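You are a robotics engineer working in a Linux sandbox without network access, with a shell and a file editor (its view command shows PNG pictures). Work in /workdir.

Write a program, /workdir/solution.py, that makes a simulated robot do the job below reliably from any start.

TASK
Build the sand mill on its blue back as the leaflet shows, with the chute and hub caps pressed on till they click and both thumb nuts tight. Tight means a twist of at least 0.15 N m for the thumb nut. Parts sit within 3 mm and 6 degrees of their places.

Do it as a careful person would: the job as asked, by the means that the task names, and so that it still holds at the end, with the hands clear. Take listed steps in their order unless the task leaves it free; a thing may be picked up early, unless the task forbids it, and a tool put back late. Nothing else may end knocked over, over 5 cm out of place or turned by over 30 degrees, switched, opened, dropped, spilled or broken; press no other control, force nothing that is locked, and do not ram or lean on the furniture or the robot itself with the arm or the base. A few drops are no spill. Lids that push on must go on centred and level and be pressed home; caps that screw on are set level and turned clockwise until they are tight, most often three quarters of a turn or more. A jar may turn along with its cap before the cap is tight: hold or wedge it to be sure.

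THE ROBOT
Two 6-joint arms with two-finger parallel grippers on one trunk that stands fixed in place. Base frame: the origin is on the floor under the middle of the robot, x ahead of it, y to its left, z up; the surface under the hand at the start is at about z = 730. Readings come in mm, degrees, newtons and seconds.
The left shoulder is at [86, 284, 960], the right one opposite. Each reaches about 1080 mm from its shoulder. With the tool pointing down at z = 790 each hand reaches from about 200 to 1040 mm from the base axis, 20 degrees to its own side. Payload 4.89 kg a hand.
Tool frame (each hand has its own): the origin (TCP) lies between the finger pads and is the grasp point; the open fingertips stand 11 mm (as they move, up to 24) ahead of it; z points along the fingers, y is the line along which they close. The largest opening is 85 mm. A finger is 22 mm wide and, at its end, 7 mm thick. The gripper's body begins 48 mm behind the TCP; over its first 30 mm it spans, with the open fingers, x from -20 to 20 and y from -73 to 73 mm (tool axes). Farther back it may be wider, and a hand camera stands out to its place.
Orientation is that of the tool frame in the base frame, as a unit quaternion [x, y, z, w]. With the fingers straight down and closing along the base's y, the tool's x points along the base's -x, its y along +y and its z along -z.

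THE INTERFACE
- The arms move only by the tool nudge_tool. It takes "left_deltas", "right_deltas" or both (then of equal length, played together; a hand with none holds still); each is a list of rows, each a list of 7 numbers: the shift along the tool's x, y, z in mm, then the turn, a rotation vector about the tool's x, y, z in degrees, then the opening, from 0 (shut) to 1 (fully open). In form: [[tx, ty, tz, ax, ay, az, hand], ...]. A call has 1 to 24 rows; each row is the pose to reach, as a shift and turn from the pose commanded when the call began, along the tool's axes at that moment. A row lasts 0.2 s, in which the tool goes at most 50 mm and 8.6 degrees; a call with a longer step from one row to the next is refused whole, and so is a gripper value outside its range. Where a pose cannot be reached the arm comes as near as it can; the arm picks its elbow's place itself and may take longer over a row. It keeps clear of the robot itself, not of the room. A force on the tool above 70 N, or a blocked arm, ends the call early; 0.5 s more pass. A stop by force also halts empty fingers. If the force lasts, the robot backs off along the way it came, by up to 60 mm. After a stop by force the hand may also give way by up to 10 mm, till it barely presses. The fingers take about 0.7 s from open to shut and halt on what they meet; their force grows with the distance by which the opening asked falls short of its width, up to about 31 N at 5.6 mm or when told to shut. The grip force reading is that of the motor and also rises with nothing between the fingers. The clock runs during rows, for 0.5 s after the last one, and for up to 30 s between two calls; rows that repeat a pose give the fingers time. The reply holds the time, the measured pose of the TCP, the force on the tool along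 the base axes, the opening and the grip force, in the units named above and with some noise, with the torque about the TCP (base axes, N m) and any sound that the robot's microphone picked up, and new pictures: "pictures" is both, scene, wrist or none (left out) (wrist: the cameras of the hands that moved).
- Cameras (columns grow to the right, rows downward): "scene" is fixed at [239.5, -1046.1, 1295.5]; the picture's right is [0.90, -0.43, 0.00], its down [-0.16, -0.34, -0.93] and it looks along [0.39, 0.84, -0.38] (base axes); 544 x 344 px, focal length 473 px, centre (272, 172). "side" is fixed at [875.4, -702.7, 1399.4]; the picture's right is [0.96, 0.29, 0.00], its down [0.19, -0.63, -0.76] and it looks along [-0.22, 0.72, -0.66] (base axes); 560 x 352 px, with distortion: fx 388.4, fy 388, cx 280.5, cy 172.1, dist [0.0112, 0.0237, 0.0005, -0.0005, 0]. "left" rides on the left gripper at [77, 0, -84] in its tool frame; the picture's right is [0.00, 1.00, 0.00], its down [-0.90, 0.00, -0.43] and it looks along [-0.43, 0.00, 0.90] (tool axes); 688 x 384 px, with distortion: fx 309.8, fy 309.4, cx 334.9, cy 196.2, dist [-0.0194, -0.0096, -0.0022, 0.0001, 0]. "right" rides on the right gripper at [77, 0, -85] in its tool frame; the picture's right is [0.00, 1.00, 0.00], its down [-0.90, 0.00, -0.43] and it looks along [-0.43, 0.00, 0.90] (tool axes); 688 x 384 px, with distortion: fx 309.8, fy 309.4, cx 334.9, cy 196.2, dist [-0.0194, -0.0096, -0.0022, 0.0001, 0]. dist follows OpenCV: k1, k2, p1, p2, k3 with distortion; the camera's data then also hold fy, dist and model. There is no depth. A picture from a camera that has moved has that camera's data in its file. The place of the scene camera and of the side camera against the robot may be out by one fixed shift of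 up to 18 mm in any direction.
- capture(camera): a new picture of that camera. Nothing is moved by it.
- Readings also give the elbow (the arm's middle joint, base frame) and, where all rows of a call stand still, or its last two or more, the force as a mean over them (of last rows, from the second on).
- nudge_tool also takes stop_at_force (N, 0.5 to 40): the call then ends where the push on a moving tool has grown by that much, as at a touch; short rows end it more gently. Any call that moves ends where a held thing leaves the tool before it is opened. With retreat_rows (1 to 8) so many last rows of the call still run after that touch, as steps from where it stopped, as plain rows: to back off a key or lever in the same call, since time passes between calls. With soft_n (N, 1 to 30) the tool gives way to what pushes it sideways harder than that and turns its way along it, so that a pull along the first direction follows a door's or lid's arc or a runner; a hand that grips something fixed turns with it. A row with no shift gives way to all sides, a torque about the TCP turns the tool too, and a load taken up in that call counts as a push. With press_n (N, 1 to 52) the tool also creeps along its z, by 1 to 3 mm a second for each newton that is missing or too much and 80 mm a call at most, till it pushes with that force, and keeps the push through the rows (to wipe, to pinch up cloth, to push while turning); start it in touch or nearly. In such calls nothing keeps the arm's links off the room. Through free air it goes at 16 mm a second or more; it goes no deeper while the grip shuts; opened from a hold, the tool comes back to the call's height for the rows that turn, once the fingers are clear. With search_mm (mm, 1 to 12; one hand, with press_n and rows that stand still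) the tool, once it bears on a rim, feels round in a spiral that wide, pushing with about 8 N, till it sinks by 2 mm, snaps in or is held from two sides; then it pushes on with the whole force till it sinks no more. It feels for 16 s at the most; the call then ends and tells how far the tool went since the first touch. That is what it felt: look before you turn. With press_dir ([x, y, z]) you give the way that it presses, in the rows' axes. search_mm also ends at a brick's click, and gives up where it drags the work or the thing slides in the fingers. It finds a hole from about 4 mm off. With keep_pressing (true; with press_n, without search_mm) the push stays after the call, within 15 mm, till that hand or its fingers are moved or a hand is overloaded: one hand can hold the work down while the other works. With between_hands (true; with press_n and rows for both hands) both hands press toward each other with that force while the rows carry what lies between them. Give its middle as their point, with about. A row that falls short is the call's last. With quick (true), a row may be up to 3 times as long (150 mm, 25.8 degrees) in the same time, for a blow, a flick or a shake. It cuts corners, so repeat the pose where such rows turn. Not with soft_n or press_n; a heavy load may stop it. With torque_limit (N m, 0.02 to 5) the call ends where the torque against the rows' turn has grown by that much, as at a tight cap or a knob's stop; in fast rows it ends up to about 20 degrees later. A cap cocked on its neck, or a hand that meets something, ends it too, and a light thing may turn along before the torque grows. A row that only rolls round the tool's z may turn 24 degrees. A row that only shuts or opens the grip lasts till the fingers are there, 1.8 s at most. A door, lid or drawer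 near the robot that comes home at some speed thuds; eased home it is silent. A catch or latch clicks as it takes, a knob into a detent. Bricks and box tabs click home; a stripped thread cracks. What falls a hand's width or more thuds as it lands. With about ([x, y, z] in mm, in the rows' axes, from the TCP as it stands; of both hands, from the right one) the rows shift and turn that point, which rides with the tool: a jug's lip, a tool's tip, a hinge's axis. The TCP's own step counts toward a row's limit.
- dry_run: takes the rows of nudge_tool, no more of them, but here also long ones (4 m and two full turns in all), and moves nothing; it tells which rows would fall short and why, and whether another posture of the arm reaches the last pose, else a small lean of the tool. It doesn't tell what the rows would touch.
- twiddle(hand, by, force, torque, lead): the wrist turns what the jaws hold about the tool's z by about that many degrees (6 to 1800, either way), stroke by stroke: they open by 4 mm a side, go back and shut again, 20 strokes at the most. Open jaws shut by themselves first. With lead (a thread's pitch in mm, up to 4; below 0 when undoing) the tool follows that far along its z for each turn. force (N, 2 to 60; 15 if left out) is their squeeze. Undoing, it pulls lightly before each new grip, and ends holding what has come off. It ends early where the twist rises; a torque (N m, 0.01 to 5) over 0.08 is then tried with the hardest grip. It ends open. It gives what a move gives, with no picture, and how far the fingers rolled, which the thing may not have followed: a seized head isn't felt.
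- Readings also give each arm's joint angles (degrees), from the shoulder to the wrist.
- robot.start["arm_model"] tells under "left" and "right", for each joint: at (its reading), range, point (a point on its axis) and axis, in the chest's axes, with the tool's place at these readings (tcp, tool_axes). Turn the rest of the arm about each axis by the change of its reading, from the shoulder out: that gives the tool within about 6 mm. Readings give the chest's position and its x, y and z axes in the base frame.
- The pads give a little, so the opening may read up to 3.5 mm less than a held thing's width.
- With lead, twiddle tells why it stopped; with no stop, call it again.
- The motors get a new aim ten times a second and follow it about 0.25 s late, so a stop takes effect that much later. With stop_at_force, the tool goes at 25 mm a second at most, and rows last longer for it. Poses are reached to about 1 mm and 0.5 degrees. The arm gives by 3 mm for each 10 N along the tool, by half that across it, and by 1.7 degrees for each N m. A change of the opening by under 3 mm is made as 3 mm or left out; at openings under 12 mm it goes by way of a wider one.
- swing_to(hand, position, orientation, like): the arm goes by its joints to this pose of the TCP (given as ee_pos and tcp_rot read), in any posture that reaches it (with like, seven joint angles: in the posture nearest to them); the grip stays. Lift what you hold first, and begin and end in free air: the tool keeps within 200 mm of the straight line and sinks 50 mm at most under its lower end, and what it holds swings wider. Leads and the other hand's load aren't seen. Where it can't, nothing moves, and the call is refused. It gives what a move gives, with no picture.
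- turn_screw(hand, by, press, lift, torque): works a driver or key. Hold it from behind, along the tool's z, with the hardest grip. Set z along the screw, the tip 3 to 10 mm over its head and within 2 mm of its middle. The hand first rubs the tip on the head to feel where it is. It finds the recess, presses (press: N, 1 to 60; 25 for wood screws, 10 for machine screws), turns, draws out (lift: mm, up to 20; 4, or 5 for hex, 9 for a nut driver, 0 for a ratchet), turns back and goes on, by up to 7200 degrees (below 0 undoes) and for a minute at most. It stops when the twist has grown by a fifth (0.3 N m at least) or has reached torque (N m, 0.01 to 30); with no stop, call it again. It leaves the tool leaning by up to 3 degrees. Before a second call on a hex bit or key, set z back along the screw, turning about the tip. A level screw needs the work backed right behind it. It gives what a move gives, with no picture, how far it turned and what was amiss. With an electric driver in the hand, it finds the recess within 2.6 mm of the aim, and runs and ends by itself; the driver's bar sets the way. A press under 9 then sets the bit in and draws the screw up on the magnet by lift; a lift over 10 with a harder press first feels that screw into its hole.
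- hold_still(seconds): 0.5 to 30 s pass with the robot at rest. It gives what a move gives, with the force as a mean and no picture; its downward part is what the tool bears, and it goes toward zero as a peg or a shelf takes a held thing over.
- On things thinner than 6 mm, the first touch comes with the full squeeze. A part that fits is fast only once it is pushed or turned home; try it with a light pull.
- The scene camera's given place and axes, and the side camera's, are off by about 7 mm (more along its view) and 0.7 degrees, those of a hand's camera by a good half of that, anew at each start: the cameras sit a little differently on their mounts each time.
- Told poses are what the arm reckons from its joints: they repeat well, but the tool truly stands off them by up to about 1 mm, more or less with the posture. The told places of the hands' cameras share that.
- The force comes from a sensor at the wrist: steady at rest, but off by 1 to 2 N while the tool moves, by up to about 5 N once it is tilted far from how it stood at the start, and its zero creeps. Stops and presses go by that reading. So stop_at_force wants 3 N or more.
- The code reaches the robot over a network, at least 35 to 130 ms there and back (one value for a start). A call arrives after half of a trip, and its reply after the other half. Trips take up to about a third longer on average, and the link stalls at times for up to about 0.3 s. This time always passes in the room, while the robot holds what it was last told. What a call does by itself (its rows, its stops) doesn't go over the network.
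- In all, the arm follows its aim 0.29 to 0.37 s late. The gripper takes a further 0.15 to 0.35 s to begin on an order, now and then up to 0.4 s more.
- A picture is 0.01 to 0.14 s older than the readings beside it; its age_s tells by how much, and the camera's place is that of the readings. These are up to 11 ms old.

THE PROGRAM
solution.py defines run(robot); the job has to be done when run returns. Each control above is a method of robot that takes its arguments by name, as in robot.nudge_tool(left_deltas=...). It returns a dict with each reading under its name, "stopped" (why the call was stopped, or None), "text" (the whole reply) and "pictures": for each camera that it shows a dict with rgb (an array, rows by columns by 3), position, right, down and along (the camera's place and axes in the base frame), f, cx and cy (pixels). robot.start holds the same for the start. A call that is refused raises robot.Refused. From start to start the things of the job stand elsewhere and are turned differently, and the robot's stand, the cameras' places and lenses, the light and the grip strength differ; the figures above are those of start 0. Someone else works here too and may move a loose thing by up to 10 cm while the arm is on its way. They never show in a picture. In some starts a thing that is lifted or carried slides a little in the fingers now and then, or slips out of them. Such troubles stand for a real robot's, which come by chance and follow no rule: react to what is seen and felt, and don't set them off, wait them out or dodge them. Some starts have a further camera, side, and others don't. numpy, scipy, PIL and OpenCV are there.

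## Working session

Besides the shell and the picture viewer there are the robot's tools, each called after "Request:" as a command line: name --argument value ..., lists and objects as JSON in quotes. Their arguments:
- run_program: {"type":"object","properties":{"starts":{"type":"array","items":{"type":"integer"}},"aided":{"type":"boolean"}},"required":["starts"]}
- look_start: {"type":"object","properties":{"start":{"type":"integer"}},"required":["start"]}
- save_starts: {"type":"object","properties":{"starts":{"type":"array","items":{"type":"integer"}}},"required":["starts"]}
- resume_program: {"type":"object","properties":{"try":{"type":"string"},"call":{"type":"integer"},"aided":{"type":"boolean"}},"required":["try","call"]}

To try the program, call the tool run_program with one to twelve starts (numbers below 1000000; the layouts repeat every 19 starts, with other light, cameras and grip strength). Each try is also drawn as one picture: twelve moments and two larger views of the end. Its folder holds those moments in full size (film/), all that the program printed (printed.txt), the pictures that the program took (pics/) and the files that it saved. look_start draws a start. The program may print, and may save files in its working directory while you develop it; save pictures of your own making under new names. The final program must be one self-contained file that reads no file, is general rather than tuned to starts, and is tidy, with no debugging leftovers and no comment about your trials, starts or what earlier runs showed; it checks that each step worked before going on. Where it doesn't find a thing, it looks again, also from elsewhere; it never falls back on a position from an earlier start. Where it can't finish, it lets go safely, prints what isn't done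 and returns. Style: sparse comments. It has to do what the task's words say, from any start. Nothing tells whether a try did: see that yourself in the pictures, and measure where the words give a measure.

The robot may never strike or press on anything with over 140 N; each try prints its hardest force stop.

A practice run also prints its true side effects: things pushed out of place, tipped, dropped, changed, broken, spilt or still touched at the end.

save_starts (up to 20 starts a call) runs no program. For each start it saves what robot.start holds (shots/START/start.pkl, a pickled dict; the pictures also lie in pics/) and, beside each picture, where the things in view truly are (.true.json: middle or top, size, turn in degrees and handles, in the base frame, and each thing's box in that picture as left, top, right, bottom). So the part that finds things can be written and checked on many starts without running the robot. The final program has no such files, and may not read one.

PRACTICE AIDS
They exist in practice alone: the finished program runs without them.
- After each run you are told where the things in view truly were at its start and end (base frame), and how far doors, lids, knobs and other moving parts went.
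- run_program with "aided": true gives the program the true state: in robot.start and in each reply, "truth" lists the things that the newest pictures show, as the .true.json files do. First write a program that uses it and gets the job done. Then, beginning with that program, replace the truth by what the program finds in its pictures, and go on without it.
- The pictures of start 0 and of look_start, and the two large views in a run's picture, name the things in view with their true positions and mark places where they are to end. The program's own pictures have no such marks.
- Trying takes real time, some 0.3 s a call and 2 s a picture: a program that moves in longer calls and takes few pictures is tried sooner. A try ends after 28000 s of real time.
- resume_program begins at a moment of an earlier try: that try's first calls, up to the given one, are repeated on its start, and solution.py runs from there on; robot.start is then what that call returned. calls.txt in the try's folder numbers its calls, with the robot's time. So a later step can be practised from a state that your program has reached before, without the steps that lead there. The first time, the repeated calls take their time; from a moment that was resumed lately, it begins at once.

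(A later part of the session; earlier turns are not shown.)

```bash
cd /workdir && ls -la . src tools runs && wc -l src/* tools/*
```

```text
.:
total 120
drwxr-xr-x 10 agent agent  4096 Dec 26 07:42 .
drwxr-xr-x 22 root  root   4096 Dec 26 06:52 ..
drwxr-xr-x  2 agent agent  4096 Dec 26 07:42 __pycache__
-rw-r--r--  1 agent agent  4485 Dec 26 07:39 dim.pkl
drwxr-xr-x  2 agent agent  4096 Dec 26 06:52 pics
-rw-r--r--  1 agent agent   240 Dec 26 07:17 q0l.npy
-rw-r--r--  1 agent agent   240 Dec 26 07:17 q0r.npy
drwxr-xr-x  7 agent agent  4096 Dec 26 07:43 runs
drwxr-xr-x 21 agent agent  4096 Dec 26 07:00 shots
-rw-r--r--  1 agent agent 30843 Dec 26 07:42 solution.py
drwxr-xr-x  2 agent agent  4096 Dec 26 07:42 src
drwxr-xr-x  3 agent agent  4096 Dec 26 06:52 start0
-rw-r--r--  1 agent agent 27702 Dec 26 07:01 tab.txt
drwxr-xr-x  2 agent agent  4096 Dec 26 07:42 tools
drwxr-xr-x  2 agent agent  4096 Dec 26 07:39 v

runs:
total 28
drwxr-xr-x  7 agent agent 4096 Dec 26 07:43 .
drwxr-xr-x 10 agent agent 4096 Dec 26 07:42 ..
drwxr-xr-x  3 agent agent 4096 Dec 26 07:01 002_start1
drwxr-xr-x  4 agent agent 4096 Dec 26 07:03 003_start0
drwxr-xr-x  4 agent agent 4096 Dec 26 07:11 004_start0
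drwxr-xr-x  4 agent agent 4096 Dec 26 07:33 005_start0
drwxr-xr-x  4 agent agent 4096 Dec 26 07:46 006_start0

src:
total 40
drwxr-xr-x  2 agent agent 4096 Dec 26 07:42 .
drwxr-xr-x 10 agent agent 4096 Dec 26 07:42 ..
-rw-r--r--  1 agent agent 7492 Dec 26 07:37 10_geom.py
-rw-r--r--  1 agent agent 3111 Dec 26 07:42 20_parts.py
-rw-r--r--  1 agent agent 9111 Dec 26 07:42 30_fit.py
-rw-r--r--  1 agent agent 6066 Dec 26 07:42 50_arm.py

tools:
total 68
drwxr-xr-x  2 agent agent 4096 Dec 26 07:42 .
drwxr-xr-x 10 agent agent 4096 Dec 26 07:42 ..
-rw-r--r--  1 agent agent 2146 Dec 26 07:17 ba.py
-rw-r--r--  1 agent agent 1745 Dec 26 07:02 base.py
-rw-r--r--  1 agent agent 1363 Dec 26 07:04 cam.py
-rw-r--r--  1 agent agent 5406 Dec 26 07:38 dimfit.py
-rw-r--r--  1 agent agent 4711 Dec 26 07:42 exp2.py
-rw-r--r--  1 agent agent 1523 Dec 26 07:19 explore1.py
-rw-r--r--  1 agent agent 1268 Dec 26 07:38 fingfit.py
-rw-r--r--  1 agent agent  352 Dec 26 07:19 logger.py
-rwxr-xr-x  1 agent agent  130 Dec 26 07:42 mk.sh
-rw-r--r--  1 agent agent 3176 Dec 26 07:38 models_dev.py
-rw-r--r--  1 agent agent  772 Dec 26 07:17 rect.py
-rw-r--r--  1 agent agent  573 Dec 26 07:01 sheet.py
-rw-r--r--  1 agent agent  668 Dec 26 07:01 tab.py
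  206 src/10_geom.py
   69 src/20_parts.py
  180 src/30_fit.py
  146 src/50_arm.py
   40 tools/ba.py
   34 tools/base.py
   27 tools/cam.py
   84 tools/dimfit.py
   91 tools/exp2.py
   35 tools/explore1.py
   18 tools/fingfit.py
   11 tools/logger.py
    3 tools/mk.sh
   47 tools/models_dev.py
   13 tools/rect.py
   11 tools/sheet.py
   12 tools/tab.py
 1027 total
```

```bash
cd /workdir && cat src/10_geom.py src/20_parts.py
```

```text
"""Builds the sand mill on its blue back, in the order of the leaflet."""
import itertools

import cv2
import numpy as np
from scipy.spatial import cKDTree
from scipy.spatial.transform import Rotation

HANDS = ('left', 'right')
UP = np.array([0., 0., 1.])


# Geometry: poses are 4 x 4 matrices, lengths are mm, angles are degrees.

def frame(p=(0, 0, 0), R=np.eye(3)):
    T = np.eye(4)
    T[:3, :3], T[:3, 3] = R, p
    return T


def turn(x=0., y=0., z=0.):
    return frame(R=Rotation.from_rotvec([x, y, z], degrees=True).as_matrix())


def shift(x=0., y=0., z=0.):
    return frame((x, y, z))


def flat(x, y, z, yaw=0.):
    return shift(x, y, z) @ turn(z=yaw)


def twist(v):
    return shift(*v[:3]) @ turn(*v[3:])


def untwist(T):
    return np.r_[T[:3, 3], Rotation.from_matrix(T[:3, :3]).as_rotvec(degrees=True)]


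def inv(T):
    return frame(-T[:3, :3].T @ T[:3, 3], T[:3, :3].T)


def carry(T, points):
    return np.asarray(points, float) @ T[:3, :3].T + T[:3, 3]


def yaw_of(T):
    return np.degrees(np.arctan2(T[1, 0] - T[0, 1], T[0, 0] + T[1, 1]))


def tilt_of(T):
    return np.degrees(np.arccos(np.clip(T[2, 2], -1, 1)))


def wrap(angle, period=360.):
    return (angle + period / 2) % period - period / 2


def norm(v):
    return np.linalg.norm(v, axis=-1)


def unit(v):
    return v / np.maximum(norm(v), 1e-9)[..., None]


def ring(n, start=0., end=360.):
    a = np.radians(start + (end - start) * (np.arange(n) + .5) / n)
    return np.c_[np.cos(a), np.sin(a)]


def at_height(xy, z):
    return np.c_[xy, np.broadcast_to(z, len(xy))]


class Prism:
    """A convex upright solid. `edges` names those that show: top, bottom, sides."""

    def __init__(self, outline, z0, z1, edges='tbs', radius=None, bore=None):
        self.outline = np.array(outline, float)
        self.z0, self.z1, self.edges, self.radius, self.bore = z0, z1, edges, radius, bore
        self.middle = self.outline.mean(0)
        along = unit(np.roll(self.outline, -1, 0) - self.outline)
        normals = np.c_[along[:, 1], -along[:, 0]]
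        if normals[0] @ (self.outline[0] - self.middle) < 0:
            normals = -normals
        self.normals = np.vstack([at_height(normals, 0), UP, -UP])
        self.limits = np.r_[(normals * self.outline).sum(1), z1, -z0]
        self.corners = np.vstack([at_height(self.outline, z0), at_height(self.outline, z1)])
        self.centre = self.corners.mean(0)
        self.size = norm(self.corners - self.centre).max()

    def gap(self, points):
        return (points @ self.normals.T - self.limits).max(1)

    def blocks(self, points, eye, margin):
        """Whether the solid, grown by margin, lies between each point and the eye."""
        room = self.limits + margin - points @ self.normals.T
        rate = (eye - points) @ self.normals.T
        t = room / np.where(abs(rate) < 1e-9, 1e-9, rate)
        leave = np.where(rate > -1e-9, t, 1).min(1)
        return np.where(rate > -1e-9, 0, t).max(1) < np.minimum(leave, 1)

    def rim(self, spacing):
        """Points round the outline, with tangents and outward normals."""
        if self.radius:
            out = ring(max(12, int(2 * np.pi * self.radius / spacing)))
            return self.middle + self.radius * out, np.c_[-out[:, 1], out[:, 0]], out
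        rows = []
        for a, b, out in zip(self.outline, np.roll(self.outline, -1, 0), self.normals):
            n = max(1, int(norm(b - a) / spacing - .37))
            rows += [[*(a + (b - a) * (i + 1) / (n + 1)), *unit(b - a), *out[:2]] for i in range(n)]
        return np.hsplit(np.array(rows), 3)


def cylinder(x, y, r, z0, z1, edges='tbs', bore=None):
    return Prism(np.array([x, y]) + r * ring(20), z0, z1, edges, r, bore)


def box(x0, x1, y0, y1, z0, z1, edges='tbs'):
    return Prism([(x0, y0), (x1, y0), (x1, y1), (x0, y1)], z0, z1, edges)


def beam(a, b, width, z0, z1, edges='tbs', trim=0.):
    a, b = np.array(a, float), np.array(b, float)
    along = unit(b - a)
    side = np.array([-along[1], along[0]]) * width / 2
    a, b = a + trim * along, b - trim * along
    return Prism([a - side, b - side, b + side, a + side], z0, z1, edges)


class Shape:
    """A thing made of prisms, with points sampled along its edges."""

    def __init__(self, solids, spacing=1.5):
        self.solids = solids
        fixed, rounded = [], [np.zeros((0, 4))]
        for s in solids:
            xy, along, out = s.rim(spacing)
            for key, z, inward in (('t', s.z1, -.3), ('b', s.z0, .3)):
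                if key in s.edges:
                    fixed.append(np.c_[at_height(xy, z), at_height(along, 0),
                                       at_height(xy + .4 * out, z + inward)])
            if s.bore:
                out = ring(16)
                points = at_height(s.middle + s.bore * out, s.z1)
                fixed.append(np.c_[points, -out[:, 1], out[:, 0], np.zeros(16), points + UP])
            n = int((s.z1 - s.z0) / spacing - .37)
            if 's' not in s.edges or n < 2:
                continue
            zs = np.linspace(s.z0, s.z1, n + 2)[1:-1]
            if s.radius:
                rounded.append(np.c_[np.tile(s.middle, (n, 1)), zs, np.full(n, s.radius)])
                continue
            sides = s.normals[:-2]
            for corner, a, b in zip(s.outline, sides, np.roll(sides, 1, 0)):
                if a @ b < .85:
                    points = at_height(np.tile(corner, (n, 1)), zs)
                    fixed.append(np.c_[points, np.tile(UP, (n, 1)), points + .4 * (a + b)])
        fixed = np.vstack(fixed or [np.zeros((0, 9))])
        self.points, self.tangents = fixed[:, :3], fixed[:, 3:6]
        self.rounded = np.vstack(rounded)
        self.bare = np.r_[self.gap(fixed[:, 6:]) > 0, np.ones(2 * len(self.rounded), bool)]
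        self.corners = np.vstack([s.corners for s in solids])
        self.low, self.high = self.corners.min(0), self.corners.max(0)
        self.centre = (self.low + self.high) / 2
        self.size = norm(self.corners - self.centre).max()

    def gap(self, points):
        return np.min([s.gap(points) for s in self.solids], 0)

    def edges(self, eye):
        """Edge points and their directions, with the cylinders' outlines as seen from the eye."""
        axis, r = self.rounded[:, :3], self.rounded[:, 3:]
        to_eye = eye[:2] - axis[:, :2]
        ahead = unit(to_eye)
        k = np.minimum(r / norm(to_eye)[:, None], 1)
        side = np.c_[-ahead[:, 1], ahead[:, 0]] * np.sqrt(1 - k * k)
        outlines = [axis + at_height(r * (k * ahead + sign * side), 0) for sign in (1, -1)]
        return (np.vstack([self.points, *outlines]),
                np.vstack([self.tangents, np.tile(UP, (2 * len(axis), 1))]))

    def hides(self, points, eye, margin):
        hidden = np.zeros(len(points), bool)
        rays = unit(points - eye)
        if not (norm(np.cross(rays, self.centre - eye)) < self.size + abs(margin)).any():
            return hidden
        for s in self.solids:
            near = np.flatnonzero(~hidden & (norm(np.cross(rays, s.centre - eye)) < s.size + abs(margin)))
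            if len(near):
                hidden[near] = s.blocks(points[near], eye, margin)
        return hidden


class Body:
    """A shape at a pose, in the base frame or, if a hand is named, in that hand's tool frame."""

    def __init__(self, shape, pose, hand=None):
        self.shape, self.pose, self.hand = shape, pose, hand

    @property
    def centre(self):
        return carry(self.pose, self.shape.centre)


# The kit. Each part's frame is at its underside and is turned like the back's when it is built in.

POSTS = [(-31, 88), (-31, -106)]
PINS = [(31, 88), (31, -106)]
BOSSES = [(12, 38), (-14, -14), (12, -66)]
PEG = (-36, 44)
PLATE, BOSS_TOP, PEG_TOP, PIN_TOP, POST_TOP, SLEEVE_TOP, AXLE_TOP = 4, 12, 16, 34, 64, 45, 56
BAR_THICK, COLLAR = 5.3, 11.6


def back_shape():
    corner = np.array([38.35, 107.7]) + 12 * ring(7, -4, 97)
    outline = [(-59.9, -120), (59.9, -120), *corner, *(corner * [-1, 1])[::-1]]
    return Shape([Prism(outline, 0, 4.2), box(-39.6, -32.4, 40.3, 47.5, PLATE, PEG_TOP)]
                 + [cylinder(x, y, 7.6, PLATE, 12.3, bore=3.05) for x, y in BOSSES]
                 + [cylinder(x, y, 2.85, PLATE, PIN_TOP - 2, 'bs') for x, y in PINS]
                 + [cylinder(x, y, 2.85, PLATE, POST_TOP - 2, 'bs') for x, y in POSTS])


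def wheel_shape():
    solids = [cylinder(0, 0, 25.9, 0, 2.5), cylinder(0, 0, 6.9, 2.5, 29.7, 't', 3.3)]
    for angle in range(0, 360, 60):
        a, b, c, d = carry(turn(z=angle), [(6, 0, 0), (19.1, 0, 0), (18.5, -.2, 0), (24.3, 4.8, 0)])[:, :2]
        solids += [beam(a, b, 2.3, 2.5, 27.6, 'tb'), beam(c, d, 2.3, 2.5, 27.6)]
    return Shape(solids)


def bar_shape():
    knots = [POSTS[0], *BOSSES, POSTS[1]]
    solids = [cylinder(x, y, 11.9, 0, BAR_THICK + .1, bore=3.9) for x, y in POSTS]
    for x, y in BOSSES:
        solids += [cylinder(x, y, 12, 0, BAR_THICK), cylinder(x, y, 6.3, BAR_THICK, COLLAR, bore=3.95)]
    for a, b in zip(knots, knots[1:]):
        solids += [beam(a, b, 14.9, 0, BAR_THICK, 'tb'), beam(a, b, 11.8, BAR_THICK, 10.5, trim=17.2)]
    return Shape(solids)


SLEEVES = [cylinder(x, 0, 6.9, 0, 40.6, bore=3.5) for x in (-31, 31)]
SHAPES = {
    'back': back_shape(),
    'axle': Shape([cylinder(0, 0, 2.85, 0, 51, 's')]),
    'socket': Shape([cylinder(0, 0, 8.8, 0, 11.4)]),
    'chute': Shape([box(-7.8, 7.8, -7.8, 7.8, 0, 33.7), beam((5.25, -6.4), (13, -23.7), 2.7, 0, 33.7)], 1.2),
    'wheel': wheel_shape(),
    'hopper': Shape([Prism([(-8, -16), (8, -16), (35.9, 33.9), (-35.9, 33.9)], 0, 40.6),
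                     box(-26, 26, -2, 2, 0, 40.6, 'tb'), *SLEEVES]),
    'foot': Shape([box(-55.7, 55.7, -13.9, -9.2, 0, 40.5), *SLEEVES,
                   *[box(x - 3, x + 3, -11, -5, 0, 40.5, 'tb') for x in (-31, 31)]]),
    'bar': bar_shape(),
    'nut': Shape([cylinder(0, 0, 12.1, 0, 14.9, 't', 3.2), cylinder(0, 0, 12.3, 0, 13, 'bs')], 1.2),
    'cap': Shape([cylinder(0, 0, 10.9, 0, 10.5)], 1.2),
}


def fingertip(opening):
    """How far the fingertips stand ahead of the TCP."""
    return np.sqrt(57.15 ** 2 - (opening / 2 - 5.4) ** 2) - 32.3


def fingers(opening):
    tip, solids = fingertip(opening), []
    for side in (1, -1):
        for half, inner, outer, start, end in ((11.2, 0, 7.5, 0, 38), (9, 7, 14, 9, 45), (13, 0, 16, 37, 60),
                                               (18, 10, 40, 43, 80)):
            y = sorted((side * (opening / 2 + inner), side * (opening / 2 + outer)))
            solids.append(box(-half, half, *y, tip - end, tip - start, ''))
    return Shape(solids, 20)
```

```bash
cd /workdir && cat src/30_fit.py src/50_arm.py
```

```text
# Seeing: shapes are fitted to the edges in the hands' pictures.

class Picture:
    def __init__(self, shot, hand=None, tool=None, opening=None):
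        self.rgb, self.hand, self.tool, self.opening = shot['rgb'], hand, tool, opening
        axes = Rotation.from_matrix(np.array([shot['right'], shot['down'], shot['along']]).T)
        self.told = frame(shot['position'], axes.as_matrix())
        self.f = np.array([shot['f'], shot.get('fy', shot['f'])])
        self.middle = np.array([shot['cx'], shot['cy']])
        self.dist = np.array(shot.get('dist', np.zeros(5)), float)
        self.size = np.array(self.rgb.shape[1::-1])
        self.mount = np.eye(4)
        self.own = []
        smooth = cv2.GaussianBlur(self.rgb.astype(np.float32), (0, 0), .6)
        self.slopes = [cv2.Scharr(smooth, -1, *d, scale=1 / 32) for d in ((1, 0), (0, 1))]
        self.grain = max(.7, float(np.median(norm(self.slopes[0][::3, ::3]))))

    @property
    def camera(self):
        return self.tool @ self.mount if self.hand else self.told

    def sees(self, body):
        """The body's pose in the camera's frame."""
        return inv(self.mount if body.hand else self.camera) @ body.pose

    def project(self, points):
        x, y = (points[..., i] / np.maximum(points[..., 2], 1) for i in (0, 1))
        k1, k2, p1, p2, k3 = self.dist
        r2 = np.minimum(x * x + y * y, 2.5)
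        k = 1 + r2 * (k1 + r2 * (k2 + r2 * k3))
        bent = [x * k + 2 * p1 * x * y + p2 * (r2 + 2 * x * x), y * k + p1 * (r2 + 2 * y * y) + 2 * p2 * x * y]
        return np.stack(bent, -1) * self.f + self.middle

    def pixels(self, points):
        return self.project(carry(inv(self.camera), points))

    def inside(self, uv, border=4):
        return ((uv > border) & (uv < self.size - 1 - border)).all(-1)

    def on_level(self, uv, z):
        K = np.array([[self.f[0], 0, self.middle[0]], [0, self.f[1], self.middle[1]], [0, 0, 1]])
        xy = cv2.undistortPoints(np.array(uv, float).reshape(-1, 1, 2), K, self.dist).reshape(-1, 2)
        rays, eye = at_height(xy, 1) @ self.camera[:3, :3].T, self.camera[:3, 3]
        return eye + rays * ((z - eye[2]) / np.minimum(rays[:, 2], -1e-3))[:, None]

    def sample(self, image, uv):
        grid = uv.reshape(-1, uv.shape[-2], 2).astype(np.float32)
        out = cv2.remap(image, grid, None, cv2.INTER_LINEAR, borderMode=cv2.BORDER_REPLICATE)
        return out.reshape(uv.shape[:-1] + image.shape[2:])


class Trace:
    """The visible edge points of one body in one picture, and the picture's edges near them."""

    def __init__(self, picture, body, others, reach):
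        self.picture, self.body = picture, body
        T = picture.sees(body)
        eye = inv(T)[:3, 3]
        points, tangents = body.shape.edges(eye)
        seen = carry(T, points)
        keep = body.shape.bare & (seen[:, 2] > 20) & picture.inside(picture.project(seen))
        keep[keep] = ~body.shape.hides(points[keep], eye, -.12)
        self.unhidden = keep.sum()
        for other in others:
            if other is not body and other.hand in (None, picture.hand) and keep.any():
                back = inv(picture.sees(other))
                margin = 1. if other.hand and not body.hand else -.12
                keep[keep] = ~other.shape.hides(carry(back, seen[keep]), back[:3, 3], margin)
        uv = picture.project(seen)
        along = picture.project(carry(T, points + tangents)) - uv
        keep &= norm(along) > .15 * picture.f[0] / np.maximum(seen[:, 2], 1)
        self.index = np.flatnonzero(keep)
        self.points, self.uv, along = points[keep], uv[keep], along[keep]
        self.weight = np.minimum(norm(along) / 2, 1)
        along = unit(along)
        self.normal = np.c_[-along[:, 1], along[:, 0]]
        self.found, self.strength = np.zeros((0, 3)), np.zeros((0, 3))
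        if len(self.uv):
            self.mark_crowded()
            self.search(along, reach)

    def mark_crowded(self):
        """Edges that run close beside another are found less exactly."""
        i, j = cKDTree(self.uv).query_pairs(3.2, output_type='ndarray').T
        apart = abs(((self.uv[i] - self.uv[j]) * self.normal[i]).sum(1))
        close = (apart > .7) & (abs((self.normal[i] * self.normal[j]).sum(1)) > .9)
        self.weight[np.r_[i[close], j[close]]] *= .25

    def search(self, along, reach):
        steps = np.arange(-reach - 1, reach + 1.1, .5)
        grid = (self.uv[:, None, None] + steps[:, None] * self.normal[:, None, None]
                + np.array([-1.2, 0, 1.2])[:, None, None] * along[:, None, None])
        grid = grid.reshape(len(self.uv), -1, 2)
        slope = sum(self.picture.sample(image, grid) * n[:, None, None]
                    for image, n in zip(self.picture.slopes, self.normal.T))
        g = norm(slope.reshape(len(self.uv), 3, len(steps), 3).mean(1)) / self.picture.grain
        before, here, after = g[:, :-4], g[:, 2:-2], g[:, 4:]
        peaks = np.where((here >= g[:, 1:-3]) & (here > g[:, 3:-1]) & (here > 2), here, 0)
        curve = np.minimum(before - 2 * here + after, -1e-6)
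        place = steps[2:-2] + np.clip((before - after) / (2 * curve), -.5, .5)
        best = np.argsort(-peaks, 1)[:, :3]
        self.found = np.take_along_axis(place, best, 1)
        self.strength = np.take_along_axis(peaks, best, 1)

    def misses(self, scale):
        """For each point: pixels from the likeliest edge, that edge's strength, and the point."""
        seen = carry(self.picture.sees(self.body), self.points)
        moved = ((self.picture.project(seen) - self.uv) * self.normal).sum(1)
        off = moved[:, None] - self.found
        best = np.argmax(self.strength ** .7 / (1 + (off / scale) ** 2), 1)[:, None]
        return np.take_along_axis(off, best, 1)[:, 0], np.take_along_axis(self.strength, best, 1)[:, 0], seen

    def equations(self, scale):
        """Misses, weights, and how the misses change as the body or the camera moves."""
        miss, strength, seen = self.misses(2 * scale)
        weight = self.weight * strength ** 2 / (strength ** 2 + 36) / (1 + (miss / scale) ** 2) ** 2
        n = self.normal * self.picture.f / seen[:, 2:]
        pull = np.c_[n, -(n * seen[:, :2]).sum(1) / seen[:, 2]]
        own = pull @ self.picture.sees(self.body)[:3, :3]
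        by_body = np.c_[own, np.radians(np.cross(self.points, own))]
        return miss, weight, by_body, -np.c_[pull, np.radians(np.cross(seen, pull))]

    def hits(self):
        miss, strength, _ = self.misses(1.)
        return (abs(miss) < 1) & (strength > 2.5)


def freedom(spread, about=np.eye(4)):
    """A body's likely errors (3 shifts, 3 turns), given along the axes of a frame within the body."""
    R, p = about[:3, :3], about[:3, 3]
    lever = np.radians(np.cross(p, R.T).T)
    return np.block([[R, lever], [np.zeros((3, 3)), R]]) * np.array(spread, float)


WIDE = ((9, 4), (7, 3), (4, 1.5), (3, 1), (2, .7))
NEAR = ((5, 2), (3, 1), (2, .7))


def refine(pictures, free, scenery=(), steps=NEAR, mount=None):
    """Moves the bodies in `free` (body: its freedom) onto the pictures' edges; returns their traces.

    With `mount`, a freedom too, the camera's place on the hand is fitted as well."""
    bodies = list(free)
    blocks = [free[b] for b in bodies]
    if mount is not None:
        blocks += [mount] + [freedom([.2] * 3 + [.05] * 3)] * len(pictures)
    x = np.zeros(6 * len(blocks))
    everything = bodies + [b for b in scenery if b not in free]
    for reach, scale in steps:
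        traces = [(i, j, Trace(p, b, everything + p.own, reach))
                  for i, b in enumerate(bodies) for j, p in enumerate(pictures)]
        traces = [(i, j, t) for i, j, t in traces if len(t.uv)]
        for _ in range(3):
            H, g = np.eye(len(x)), x.copy()
            for i, j, trace in traces:
                miss, weight, by_body, by_camera = trace.equations(scale)
                used = {i: by_body}
                if mount is not None:
                    used.update({len(bodies): by_camera, len(bodies) + 1 + j: by_camera})
                J = np.hstack([used[k] @ blocks[k] for k in used])
                columns = np.concatenate([np.arange(6 * k, 6 * k + 6) for k in used])
                H[np.ix_(columns, columns)] += J.T @ (J * weight[:, None])
                g[columns] += J.T @ (weight * miss)
            step = -np.linalg.solve(H, g)
            x += step
            moves = [twist(block @ s) for block, s in zip(blocks, step.reshape(-1, 6))]
            for body, move in zip(bodies, moves):
                body.pose = body.pose @ move
            for picture, move in zip(pictures, moves[len(bodies) + 1:]):
                picture.mount = picture.mount @ moves[len(bodies)]
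                picture.tool = picture.tool @ picture.mount @ move @ inv(picture.mount)
    return {b: [t for i, _, t in traces if bodies[i] is b] for b in bodies}


def support(traces, least=12):
    """The share of a body's visible edge points that lie on edges of the pictures."""
    hits = np.concatenate([t.hits() for t in traces] + [np.zeros(0)])
    return hits.sum() / max(len(hits), least)


# Moving.

DOWN = turn(y=180)


class Chain:
    """An arm's kinematics, from the model that the robot gives."""

    def __init__(self, model, chest):
        self.real = [i for i, axis in enumerate(model['axis']) if any(axis)]
        self.zero = np.array(model['at'])[self.real]
        self.range = np.array(model['range'])[self.real]
        self.points = carry(chest, np.array(model['point'])[self.real])
        self.axes = unit(np.array(model['axis'])[self.real] @ chest[:3, :3].T)
        self.tool = chest @ frame(model['tcp'], Rotation.from_matrix(np.array(model['tool_axes']).T).as_matrix())
        self.base = self.points[0]

    def forward(self, q):
        """The tool's pose, and each joint's place and axis."""
        turns = Rotation.from_rotvec(self.axes * (q - self.zero)[:, None], degrees=True).as_matrix()
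        T, points, axes = np.eye(4), [], []
        for R, point, axis in zip(turns, self.points, self.axes):
            points.append(T[:3, :3] @ point + T[:3, 3])
            axes.append(T[:3, :3] @ axis)
            T = T @ frame(point - R @ point, R)
        return T @ self.tool, np.array(points), np.array(axes)

    def solve(self, goal, seed=None):
        """Joint angles for a pose in the arm's usual posture, or None."""
        q = (self.zero if seed is None else seed).copy()
        for _ in range(40):
            T, points, axes = self.forward(q)
            sense = np.sign(axes[-1] @ T[:3, 2])
            E = T[:3, :3].T @ goal[:3, :3]
            roll = np.degrees(np.arctan2(E[1, 0] - E[0, 1], E[0, 0] + E[1, 1]))
            if abs(roll) > 20:
                q[-1] += sense * roll
                continue
            error = np.r_[goal[:3, 3] - T[:3, 3], 300 * T[:3, :3] @ Rotation.from_matrix(E).as_rotvec()]
            if norm(error) < .5:
                q[-1] = wrap(q[-1])
                return q if ((q > self.range[:, 0] + 3) & (q < self.range[:, 1] - 3)).all() else None
            J = np.r_[np.cross(axes, T[:3, 3] - points).T, 300 * axes.T]
            step = np.degrees(np.linalg.solve(J.T @ J + 30 * np.eye(len(q)), J.T @ error))
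            if abs(step).max() < .02:
                break
            q += step / max(1, abs(step).max() / 25)
            q[2] = max(q[2], 3)
        return None


class Arm:
    def __init__(self, link, hand):
        self.link, self.hand = link, hand
        start = link.reply
        chest = frame(start['chest position'], np.array(start['chest axes']).T)
        self.chain = Chain(start['arm_model'][hand], chest)
        self.order = min(self.opening, 85) / 85
        self.mount = inv(self.pose) @ Picture(start['pictures'][hand]).told
        self.sense = np.sign(self.chain.axes[-1] @ self.chain.tool[:3, 2])

    def reading(self, name):
        return self.link.reply[f'{self.hand}_{name}']

    @property
    def pose(self):
        return frame(self.reading('ee_pos'), Rotation.from_quat(self.reading('tcp_rot')).as_matrix())

    @property
    def opening(self):
        return self.reading('gripper_width')

    @property
    def joints(self):
        return np.array(self.reading('joint angles'))[self.chain.real]

    @property
    def force(self):
        return np.array(self.link.reply.get(f'{self.hand}_mean force', self.reading('contact_force')))

    def play(self, steps, **options):
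        """Runs poses given from the tool's present one."""
        rows = [[*map(float, untwist(step)), float(self.order)] for step in steps]
        return self.link.call('nudge_tool', **{f'{self.hand}_deltas': rows}, **options)

    def line(self, start, goal, stride=40., roll=0.):
        """Poses along a straight way, rolling the wrist in the given sense."""
        rest = untwist(inv(start) @ goal @ turn(z=-roll))
        n = int(max(norm(rest[:3]) / stride, (norm(rest[3:]) + abs(roll)) / 8)) + 1
        return [start @ twist(rest * i / n) @ turn(z=roll * i / n) for i in range(1, n + 1)]

    def follow(self, poses, rest=1, **options):
        """Goes through the poses; returns why it was stopped, or None."""
        origin = self.pose
        while poses:
            batch, poses = poses[:21], poses[21:]
            last = {} if poses else options
            reply = self.play([inv(origin) @ p for p in batch + batch[-1:] * (0 if poses else rest)],
                              **{**{k: v for k, v in options.items() if k != 'pictures'}, **last})
            if reply['stopped']:
                return reply['stopped']
            origin = batch[-1]
        return None

    def move(self, goal, stride=40., **options):
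        q = self.chain.solve(goal, self.joints)
        roll = 0. if q is None else self.sense * (q[-1] - self.joints[-1])
        return self.follow(self.line(self.pose, goal, stride, roll), **options)

    def grip(self, opening):
        self.order = float(np.clip(opening / 85, 0, 1))
        return self.play([np.eye(4)] * 3)

    def look(self):
        reply = self.link.reply
        shot = reply['pictures'].pop(self.hand, None)
        if shot is None:
            shot = self.link.robot.capture(camera=self.hand)['pictures'][self.hand]
        picture = Picture(shot, self.hand, self.pose, self.opening)
        picture.mount = self.mount
        picture.own = [Body(fingers(self.opening), np.eye(4), self.hand)]
        return picture

    def look_from(self, goal):
        self.move(goal, rest=2, pictures='wrist')
        return self.look()

    def viewpoint(self, target, distance, heading, lean=0.):
        """The tool's pose with the target on the camera's axis."""
        T = turn(z=heading) @ turn(y=-lean) @ DOWN
        T[:3, 3] = target - carry(T @ self.mount, [0, 0, distance])
        return T


class Link:
    """The robot and its newest readings."""

    def __init__(self, robot):
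        self.robot, self.reply = robot, dict(robot.start, pictures=dict(robot.start['pictures']))

    def call(self, name, **arguments):
        reply = getattr(self.robot, name)(**arguments)
        self.reply = dict(reply, pictures=dict(reply.get('pictures') or {}))
        return self.reply
```

```bash
cd /workdir && cat tools/exp2.py tools/logger.py tools/mk.sh tools/sheet.py
```

```text
import time,traceback
def run(robot):
    robot=Logged(robot); t=time.time()
    try: main(robot)
    except Exception: traceback.print_exc()
    finally: robot.save(); print('real',time.time()-t)
def draw(p,traces,name,s=2):
    im=cv2.resize(p.rgb[...,::-1],None,fx=s,fy=s,interpolation=cv2.INTER_CUBIC)
    for t in traces:
        if not len(t.uv) or t.picture is not p: continue
        uv=p.project(carry(p.sees(t.body),t.points))
        for u,h in zip((uv+.5)*s-.5,t.hits()): cv2.circle(im,tuple(np.round(u*16).astype(int)),10,(0,255,0) if h else (0,0,255),-1,cv2.LINE_AA,4)
    cv2.imwrite(name+'.png',im)
OFF={'sand mill back':('back',0,0),'cross bar':('bar',10,9),'sand chute':('chute',-3.3,8.2),'sand hopper':('hopper',0,-9),'mill foot':('foot',0,3.5),'thumb nut':('nut',0,0),'hub cap':('cap',0,0),'steel axle':('axle',0,0),'wheel':('wheel',0,0)}
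def truth(T):
    out=[]
    for t in T:
        k=OFF.get(t['name'],OFF['wheel'] if 'wheel' in t['name'] else None)
        if k:
            b=Body(SHAPES[k[0]],flat(*t['centre'][:2],t['foot_top_z'][0]+(k[0]=='bar'),t['yaw'])@shift(k[1],k[2])); b.kind=k[0]; b.name=t['name']; out.append(b)
    return out
def short(arm):
    r=arm.link.reply; h=arm.hand
    base=('time','left_','right_','chest','left j','right j','stops so')
    extra=' | '.join(l for l in r['text'].split('\n') if not l.startswith(base))
    return f"{r[h+'_ee_pos']} F{r[h+'_contact_force']} T{r[h+'_torque']} w{r[h+'_gripper_width']} g{r[h+'_grip_force']} {extra}"
LEVEL=freedom([4,4,0,0,0,4]); N=[0]
def fit(p,free,scen,steps=NEAR,tag=''):
    old={b:b.pose.copy() for b in free}
    tr=refine([p],free,scen,steps); N[0]+=1
    for b in free: print('  fit',N[0],tag,b.kind,untwist(inv(old[b])@b.pose).round(2),round(support(tr[b]),2),sum(len(t.uv) for t in tr[b]))
    draw(p,sum(tr.values(),[]),f'f{N[0]:02d}_{tag}')
    return tr
def calib(arm,back,S):
    c=carry(back.pose,[0,0,4])
    arm.move(flat(c[0]-60,c[1],930)@DOWN)
    ps=[arm.look_from(arm.viewpoint(c,d,a,l)) for d,a,l in((260,0,0),(190,90,0),(190,0,20),(190,-90,0))]
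    m0=arm.mount
    tr=refine(ps,{back:freedom([5,5,1,.05,.05,3])},S,((16,8),(12,6))+WIDE,mount=freedom([4,4,10,.5,.5,.5]))
    arm.mount=ps[0].mount; print('calib',untwist(inv(m0)@arm.mount).round(2),untwist(back.pose).round(2),support(tr[back]))
def pick(arm,part,S,G,width,opening):
    # G: tool pose in the part's frame with the fingertips as origin
    c=part.centre
    head=yaw_of(part.pose@G@inv(DOWN))
    p=arm.pose; p[2,3]=max(p[2,3],880); arm.move(p)
    v=arm.viewpoint(c,215,head); 
    p=arm.look_from(v)
    fit(p,{part:LEVEL if part.kind!='bar' else freedom([3,3,1,2,2,3])},S,WIDE,'look')
    T=part.pose@G@shift(z=-fingertip(width))
    arm.order=opening/85
    arm.move(shift(z=50)@T); arm.move(shift(z=5)@T,15); arm.move(T,rest=2)
    print('at grasp err',untwist(inv(T)@arm.pose).round(2),short(arm))
    held=inv(arm.pose)@part.pose
    arm.grip(0); print('gripped',short(arm))
    arm.move(shift(z=20)@arm.pose,8); print('lifted',short(arm))
    p=arm.pose; p[2,3]=870; arm.move(p)
    held[1,3]=(inv(T)@part.pose)[1,3]
    part.pose,part.hand=held,arm.hand
def hover(arm,part,back,S,seat,z,n=2):
    for i in range(n):
        goal=back.pose@shift(z=z)@seat@inv(part.pose)
        if i==0:
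            g=goal.copy(); g[2,3]=max(g[2,3],870); arm.move(g)
        p=arm.look_from(goal)
        fit(p,{back:freedom([2,2,0,0,0,1]),part:freedom([1,.5,.3,.3,1,1],inv(part.pose))},S,NEAR,'hover')
        print('  off',untwist(inv(back.pose@shift(z=z)@seat)@arm.pose@part.pose).round(2))
def rel(arm,part,back,seat): return untwist(inv(back.pose@seat)@arm.pose@part.pose).round(2)
def lower(arm,part,back,seat,z,force=5,stride=4):
    arm.move(back.pose@shift(z=z)@seat@inv(part.pose),stride,stop_at_force=force)
    print('lowered',rel(arm,part,back,seat),short(arm))
def release(arm,part,opening):
    part.pose,part.hand=arm.pose@part.pose,None
    arm.grip(opening); print('released',short(arm))
    p=arm.pose; p[2,3]=870; arm.move(p,20)
def G(x,y,z,yaw): return flat(x,y,z,yaw)@DOWN
def main(robot):
    link=Link(robot); L,R=Arm(link,'left'),Arm(link,'right')
    S=truth(robot.start['truth']); get=lambda k:[b for b in S if b.kind==k]
    back=get('back')[0]; by=yaw_of(back.pose)
    R.move(flat(600,-400,1000)@DOWN)
    calib(L,back,S)
    for ax,b in zip(get('axle'),BOSSES):
        ax.pose=flat(*ax.pose[:3,3],by)
        pick(L,ax,S,G(0,0,32,-by),6,25)
        seat=shift(*b,4)
        hover(L,ax,back,S,seat,12)
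        lower(L,ax,back,seat,-2)
        release(L,ax,25)
        L.order=1
        p=L.look_from(L.viewpoint(ax.centre,200,0))
        fit(p,{back:LEVEL,ax:freedom([.3,.3,0,3,3,0])},S,NEAR,'after')
import pickle as _pk
class Logged:
    def __init__(s,r):
        s._r=r; s.start=r.start; s.Refused=r.Refused; s.log=[('start',{},r.start)]
    def __getattr__(s,n):
        f=getattr(s._r,n)
        def g(*a,**k):
            o=f(*a,**k); s.log.append((n,k,o)); return o
        return g
    def save(s):
        _pk.dump(s.log,open('log.pkl','wb'))
#!/bin/bash
# mk.sh extra files... -> solution.py
cd /workdir; cat src/*.py "$@" > solution.py; python3 -m py_compile solution.py
import sys,cv2,numpy as np
out=sys.argv[1]; cols=int(sys.argv[2]); sc=float(sys.argv[3]); fs=sys.argv[4:]
ims=[cv2.imread(f) for f in fs]
h=max(i.shape[0] for i in ims); w=max(i.shape[1] for i in ims)
rows=(len(ims)+cols-1)//cols
S=np.zeros((rows*h,cols*w,3),np.uint8)
for k,i in enumerate(ims):
    S[(k//cols)*h:(k//cols)*h+i.shape[0],(k%cols)*w:(k%cols)*w+i.shape[1]]=i
    cv2.putText(S,fs[k][-32:],((k%cols)*w+3,(k//cols)*h+14),0,0.45,(0,0,255),1)
if sc!=1: S=cv2.resize(S,None,fx=sc,fy=sc,interpolation=cv2.INTER_CUBIC if sc>1 else cv2.INTER_AREA)
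cv2.imwrite(out,S)
```

```bash
cd /workdir && ls runs/006_start0 runs/006_start0/pics | head -80; cat runs/006_start0/printed.txt | cut -c1-220; cat runs/006_start0/calls.txt | cut -c1-160 | tail -20
```

```text
runs/006_start0:
calls.txt
f01_look.png
f02_hover.png
f03_hover.png
f04_after.png
f05_look.png
f06_hover.png
f07_hover.png
f08_after.png
f09_look.png
f10_hover.png
f11_hover.png
f12_after.png
film
film.png
log.pkl
pics
printed.txt
solution.py

runs/006_start0/pics:
000_left.json
000_left.png
000_right.json
000_right.png
000_scene.json
000_scene.png
000_side.json
000_side.png
003_left.json
003_left.png
005_left.json
005_left.png
006_left.json
006_left.png
008_left.json
008_left.png
011_left.json
011_left.png
021_left.json
021_left.png
023_left.json
023_left.png
028_left.json
028_left.png
030_left.json
030_left.png
041_left.json
041_left.png
042_left.json
042_left.png
047_left.json
047_left.png
049_left.json
049_left.png
059_left.json
059_left.png
061_left.json
061_left.png
066_left.json
066_left.png
calib [-2.57 -1.89 -8.26  0.11 -0.32 -0.11] [ 7.5915e+02  8.2640e+01  7.2849e+02  3.0000e-02 -2.0000e-02 -9.0620e+01] 0.8721061547148503
  fit 1 look axle [ 0.34  0.59  0.    0.    0.   -0.  ] 0.76 66
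at grasp err [-0.11  0.05  0.2   0.46  0.11 -0.  ] [677.7, 388.7, 790.6] F[0.0, -0.2, 0.4] T[0.04, 0.0, 0.0] w25.2 g0.0 
gripped [677.7, 388.7, 790.6] F[0.1, -0.3, 0.2] T[0.06, 0.01, 0.01] w6.0 g28.8 
lifted [677.7, 388.7, 810.6] F[0.1, -0.1, -0.2] T[0.03, -0.01, -0.03] w6.0 g29.2 
  fit 2 hover back [ 0.55 -0.06  0.   -0.   -0.    0.03] 0.95 357
  fit 2 hover axle [ 0.39 -0.06 -0.   -0.04 -0.05  0.  ] 0.9 42
  off [ 0.44  0.4   0.39  0.04 -0.06  0.16]
  fit 3 hover back [ 0.06  0.22  0.   -0.    0.   -0.01] 0.92 347
  fit 3 hover axle [ 0.04 -0.14  0.   -0.06 -0.   -0.  ] 0.79 42
  off [ 0.03 -0.76 -0.31 -0.03 -0.06  0.17]
lowered [ 0.23 -0.46  2.49 -0.03 -0.06  0.17] [796.9, 70.3, 791.6] F[-0.1, 0.2, 0.6] T[-0.02, -0.02, 0.0] w6.0 g29.0 stopped in row 5 (left hand): the force on the tool changed by as much as was asked; the commanded pose
released [796.9, 70.3, 791.7] F[-0.1, 0.1, -0.2] T[-0.01, -0.04, 0.0] w24.8 g0.0 
  fit 4 after back [-0.08 -0.44  0.   -0.   -0.   -0.01] 0.95 593
  fit 4 after axle [-0.02  0.    0.   -0.08 -0.36  0.  ] 0.48 60
  fit 5 look axle [ 0.52  0.76  0.    0.    0.   -0.  ] 0.85 66
at grasp err [-0.35 -0.06 -0.2   0.    0.11 -0.  ] [678.1, 338.4, 791.0] F[-0.2, 0.2, 0.4] T[-0.04, -0.03, -0.01] w24.4 g0.0 
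gripped [678.1, 338.4, 791.0] F[0.0, 0.2, 0.5] T[-0.03, -0.01, -0.01] w6.0 g29.2 
lifted [677.9, 338.3, 810.1] F[-0.5, -0.1, -0.5] T[0.03, -0.09, -0.02] w6.0 g29.1 
  fit 6 hover back [-0.29  0.3  -0.   -0.   -0.   -0.08] 0.92 420
  fit 6 hover axle [-0.18  0.2  -0.    0.08  0.04 -0.  ] 0.58 66
  off [-0.09 -0.16  0.41  0.17 -0.08  0.15]
  fit 7 hover back [-0.18 -0.19 -0.   -0.   -0.    0.01] 0.92 419
  fit 7 hover axle [-0.11  0.12 -0.    0.05  0.06  0.  ] 0.44 66
  off [ 0.27  0.85  0.31  0.22 -0.03  0.14]
lowered [-0.02 -0.06  2.71  0.22 -0.03  0.14] [745.0, 96.6, 792.2] F[0.0, -0.2, 0.7] T[0.03, -0.01, 0.0] w6.0 g29.0 stopped in row 5 (left hand): the force on the tool changed by as much as was asked; the commanded pose 
released [745.0, 96.5, 792.3] F[0.1, 0.3, -0.2] T[-0.04, -0.01, -0.01] w24.8 g0.1 
  fit 8 after back [ 0.1  -0.7   0.    0.   -0.    0.14] 0.95 777
  fit 8 after axle [-0.04  0.   -0.   -0.06  0.15 -0.  ] 0.63 60
  fit 9 look axle [ 0.34 -0.16  0.    0.    0.    0.  ] 0.92 66
at grasp err [ 0.13  0.13  0.1  -0.23  0.11 -0.11] [676.7, 288.8, 790.7] F[-0.1, 0.5, 0.3] T[-0.07, -0.01, 0.0] w24.8 g0.0 
gripped [676.7, 288.8, 790.8] F[0.1, 0.4, 0.2] T[-0.06, 0.0, 0.0] w6.0 g29.6 
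lifted [676.5, 288.9, 810.7] F[0.0, 0.7, -0.5] T[-0.11, -0.01, -0.04] w6.0 g28.4 
  fit 10 hover back [-0.12 -0.06  0.   -0.    0.   -0.  ] 0.92 474
  fit 10 hover axle [ 0.01  0.27 -0.    0.1   0.01 -0.  ] 0.67 66
  off [ 0.02  0.41 -0.05  0.19 -0.11  0.  ]
  fit 11 hover back [ 0.18 -0.17  0.   -0.   -0.    0.  ] 0.95 474
  fit 11 hover axle [ 0.02  0.36 -0.    0.15 -0.02 -0.  ] 0.61 66
  off [-0.15  0.49 -0.06 -0.12 -0.03 -0.  ]
lowered [-0.05  0.78  2.74 -0.12 -0.03 -0.  ] [692.3, 70.9, 791.9] F[-0.1, 0.3, 0.7] T[-0.02, -0.02, -0.01] w6.0 g29.0 stopped in row 5 (left hand): the force on the tool changed by as much as was asked; the commanded po
released [692.3, 70.9, 791.9] F[-0.1, 0.2, 0.0] T[-0.02, -0.03, -0.01] w24.8 g0.1 
  fit 12 after back [-0.19  0.55  0.   -0.   -0.    0.08] 0.93 911
  fit 12 after axle [-0.06  0.    0.   -0.06 -0.09  0.  ] 0.85 60
real 196.45527601242065
32 63.7 s nudge_tool
33 65.3 s nudge_tool
34 67.0 s nudge_tool
35 68.8 s nudge_tool
36 70.1 s nudge_tool
37 71.3 s nudge_tool
38 73.6 s nudge_tool
39 75.4 s nudge_tool
40 76.9 s nudge_tool
41 78.2 s nudge_tool
42 80.2 s nudge_tool
43 81.7 s nudge_tool
44 83.0 s nudge_tool
45 85.1 s nudge_tool
46 86.6 s nudge_tool
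47 88.0 s nudge_tool
48 89.8 s nudge_tool
49 91.5 s nudge_tool
50 93.2 s nudge_tool
51 95.1 s nudge_tool
```

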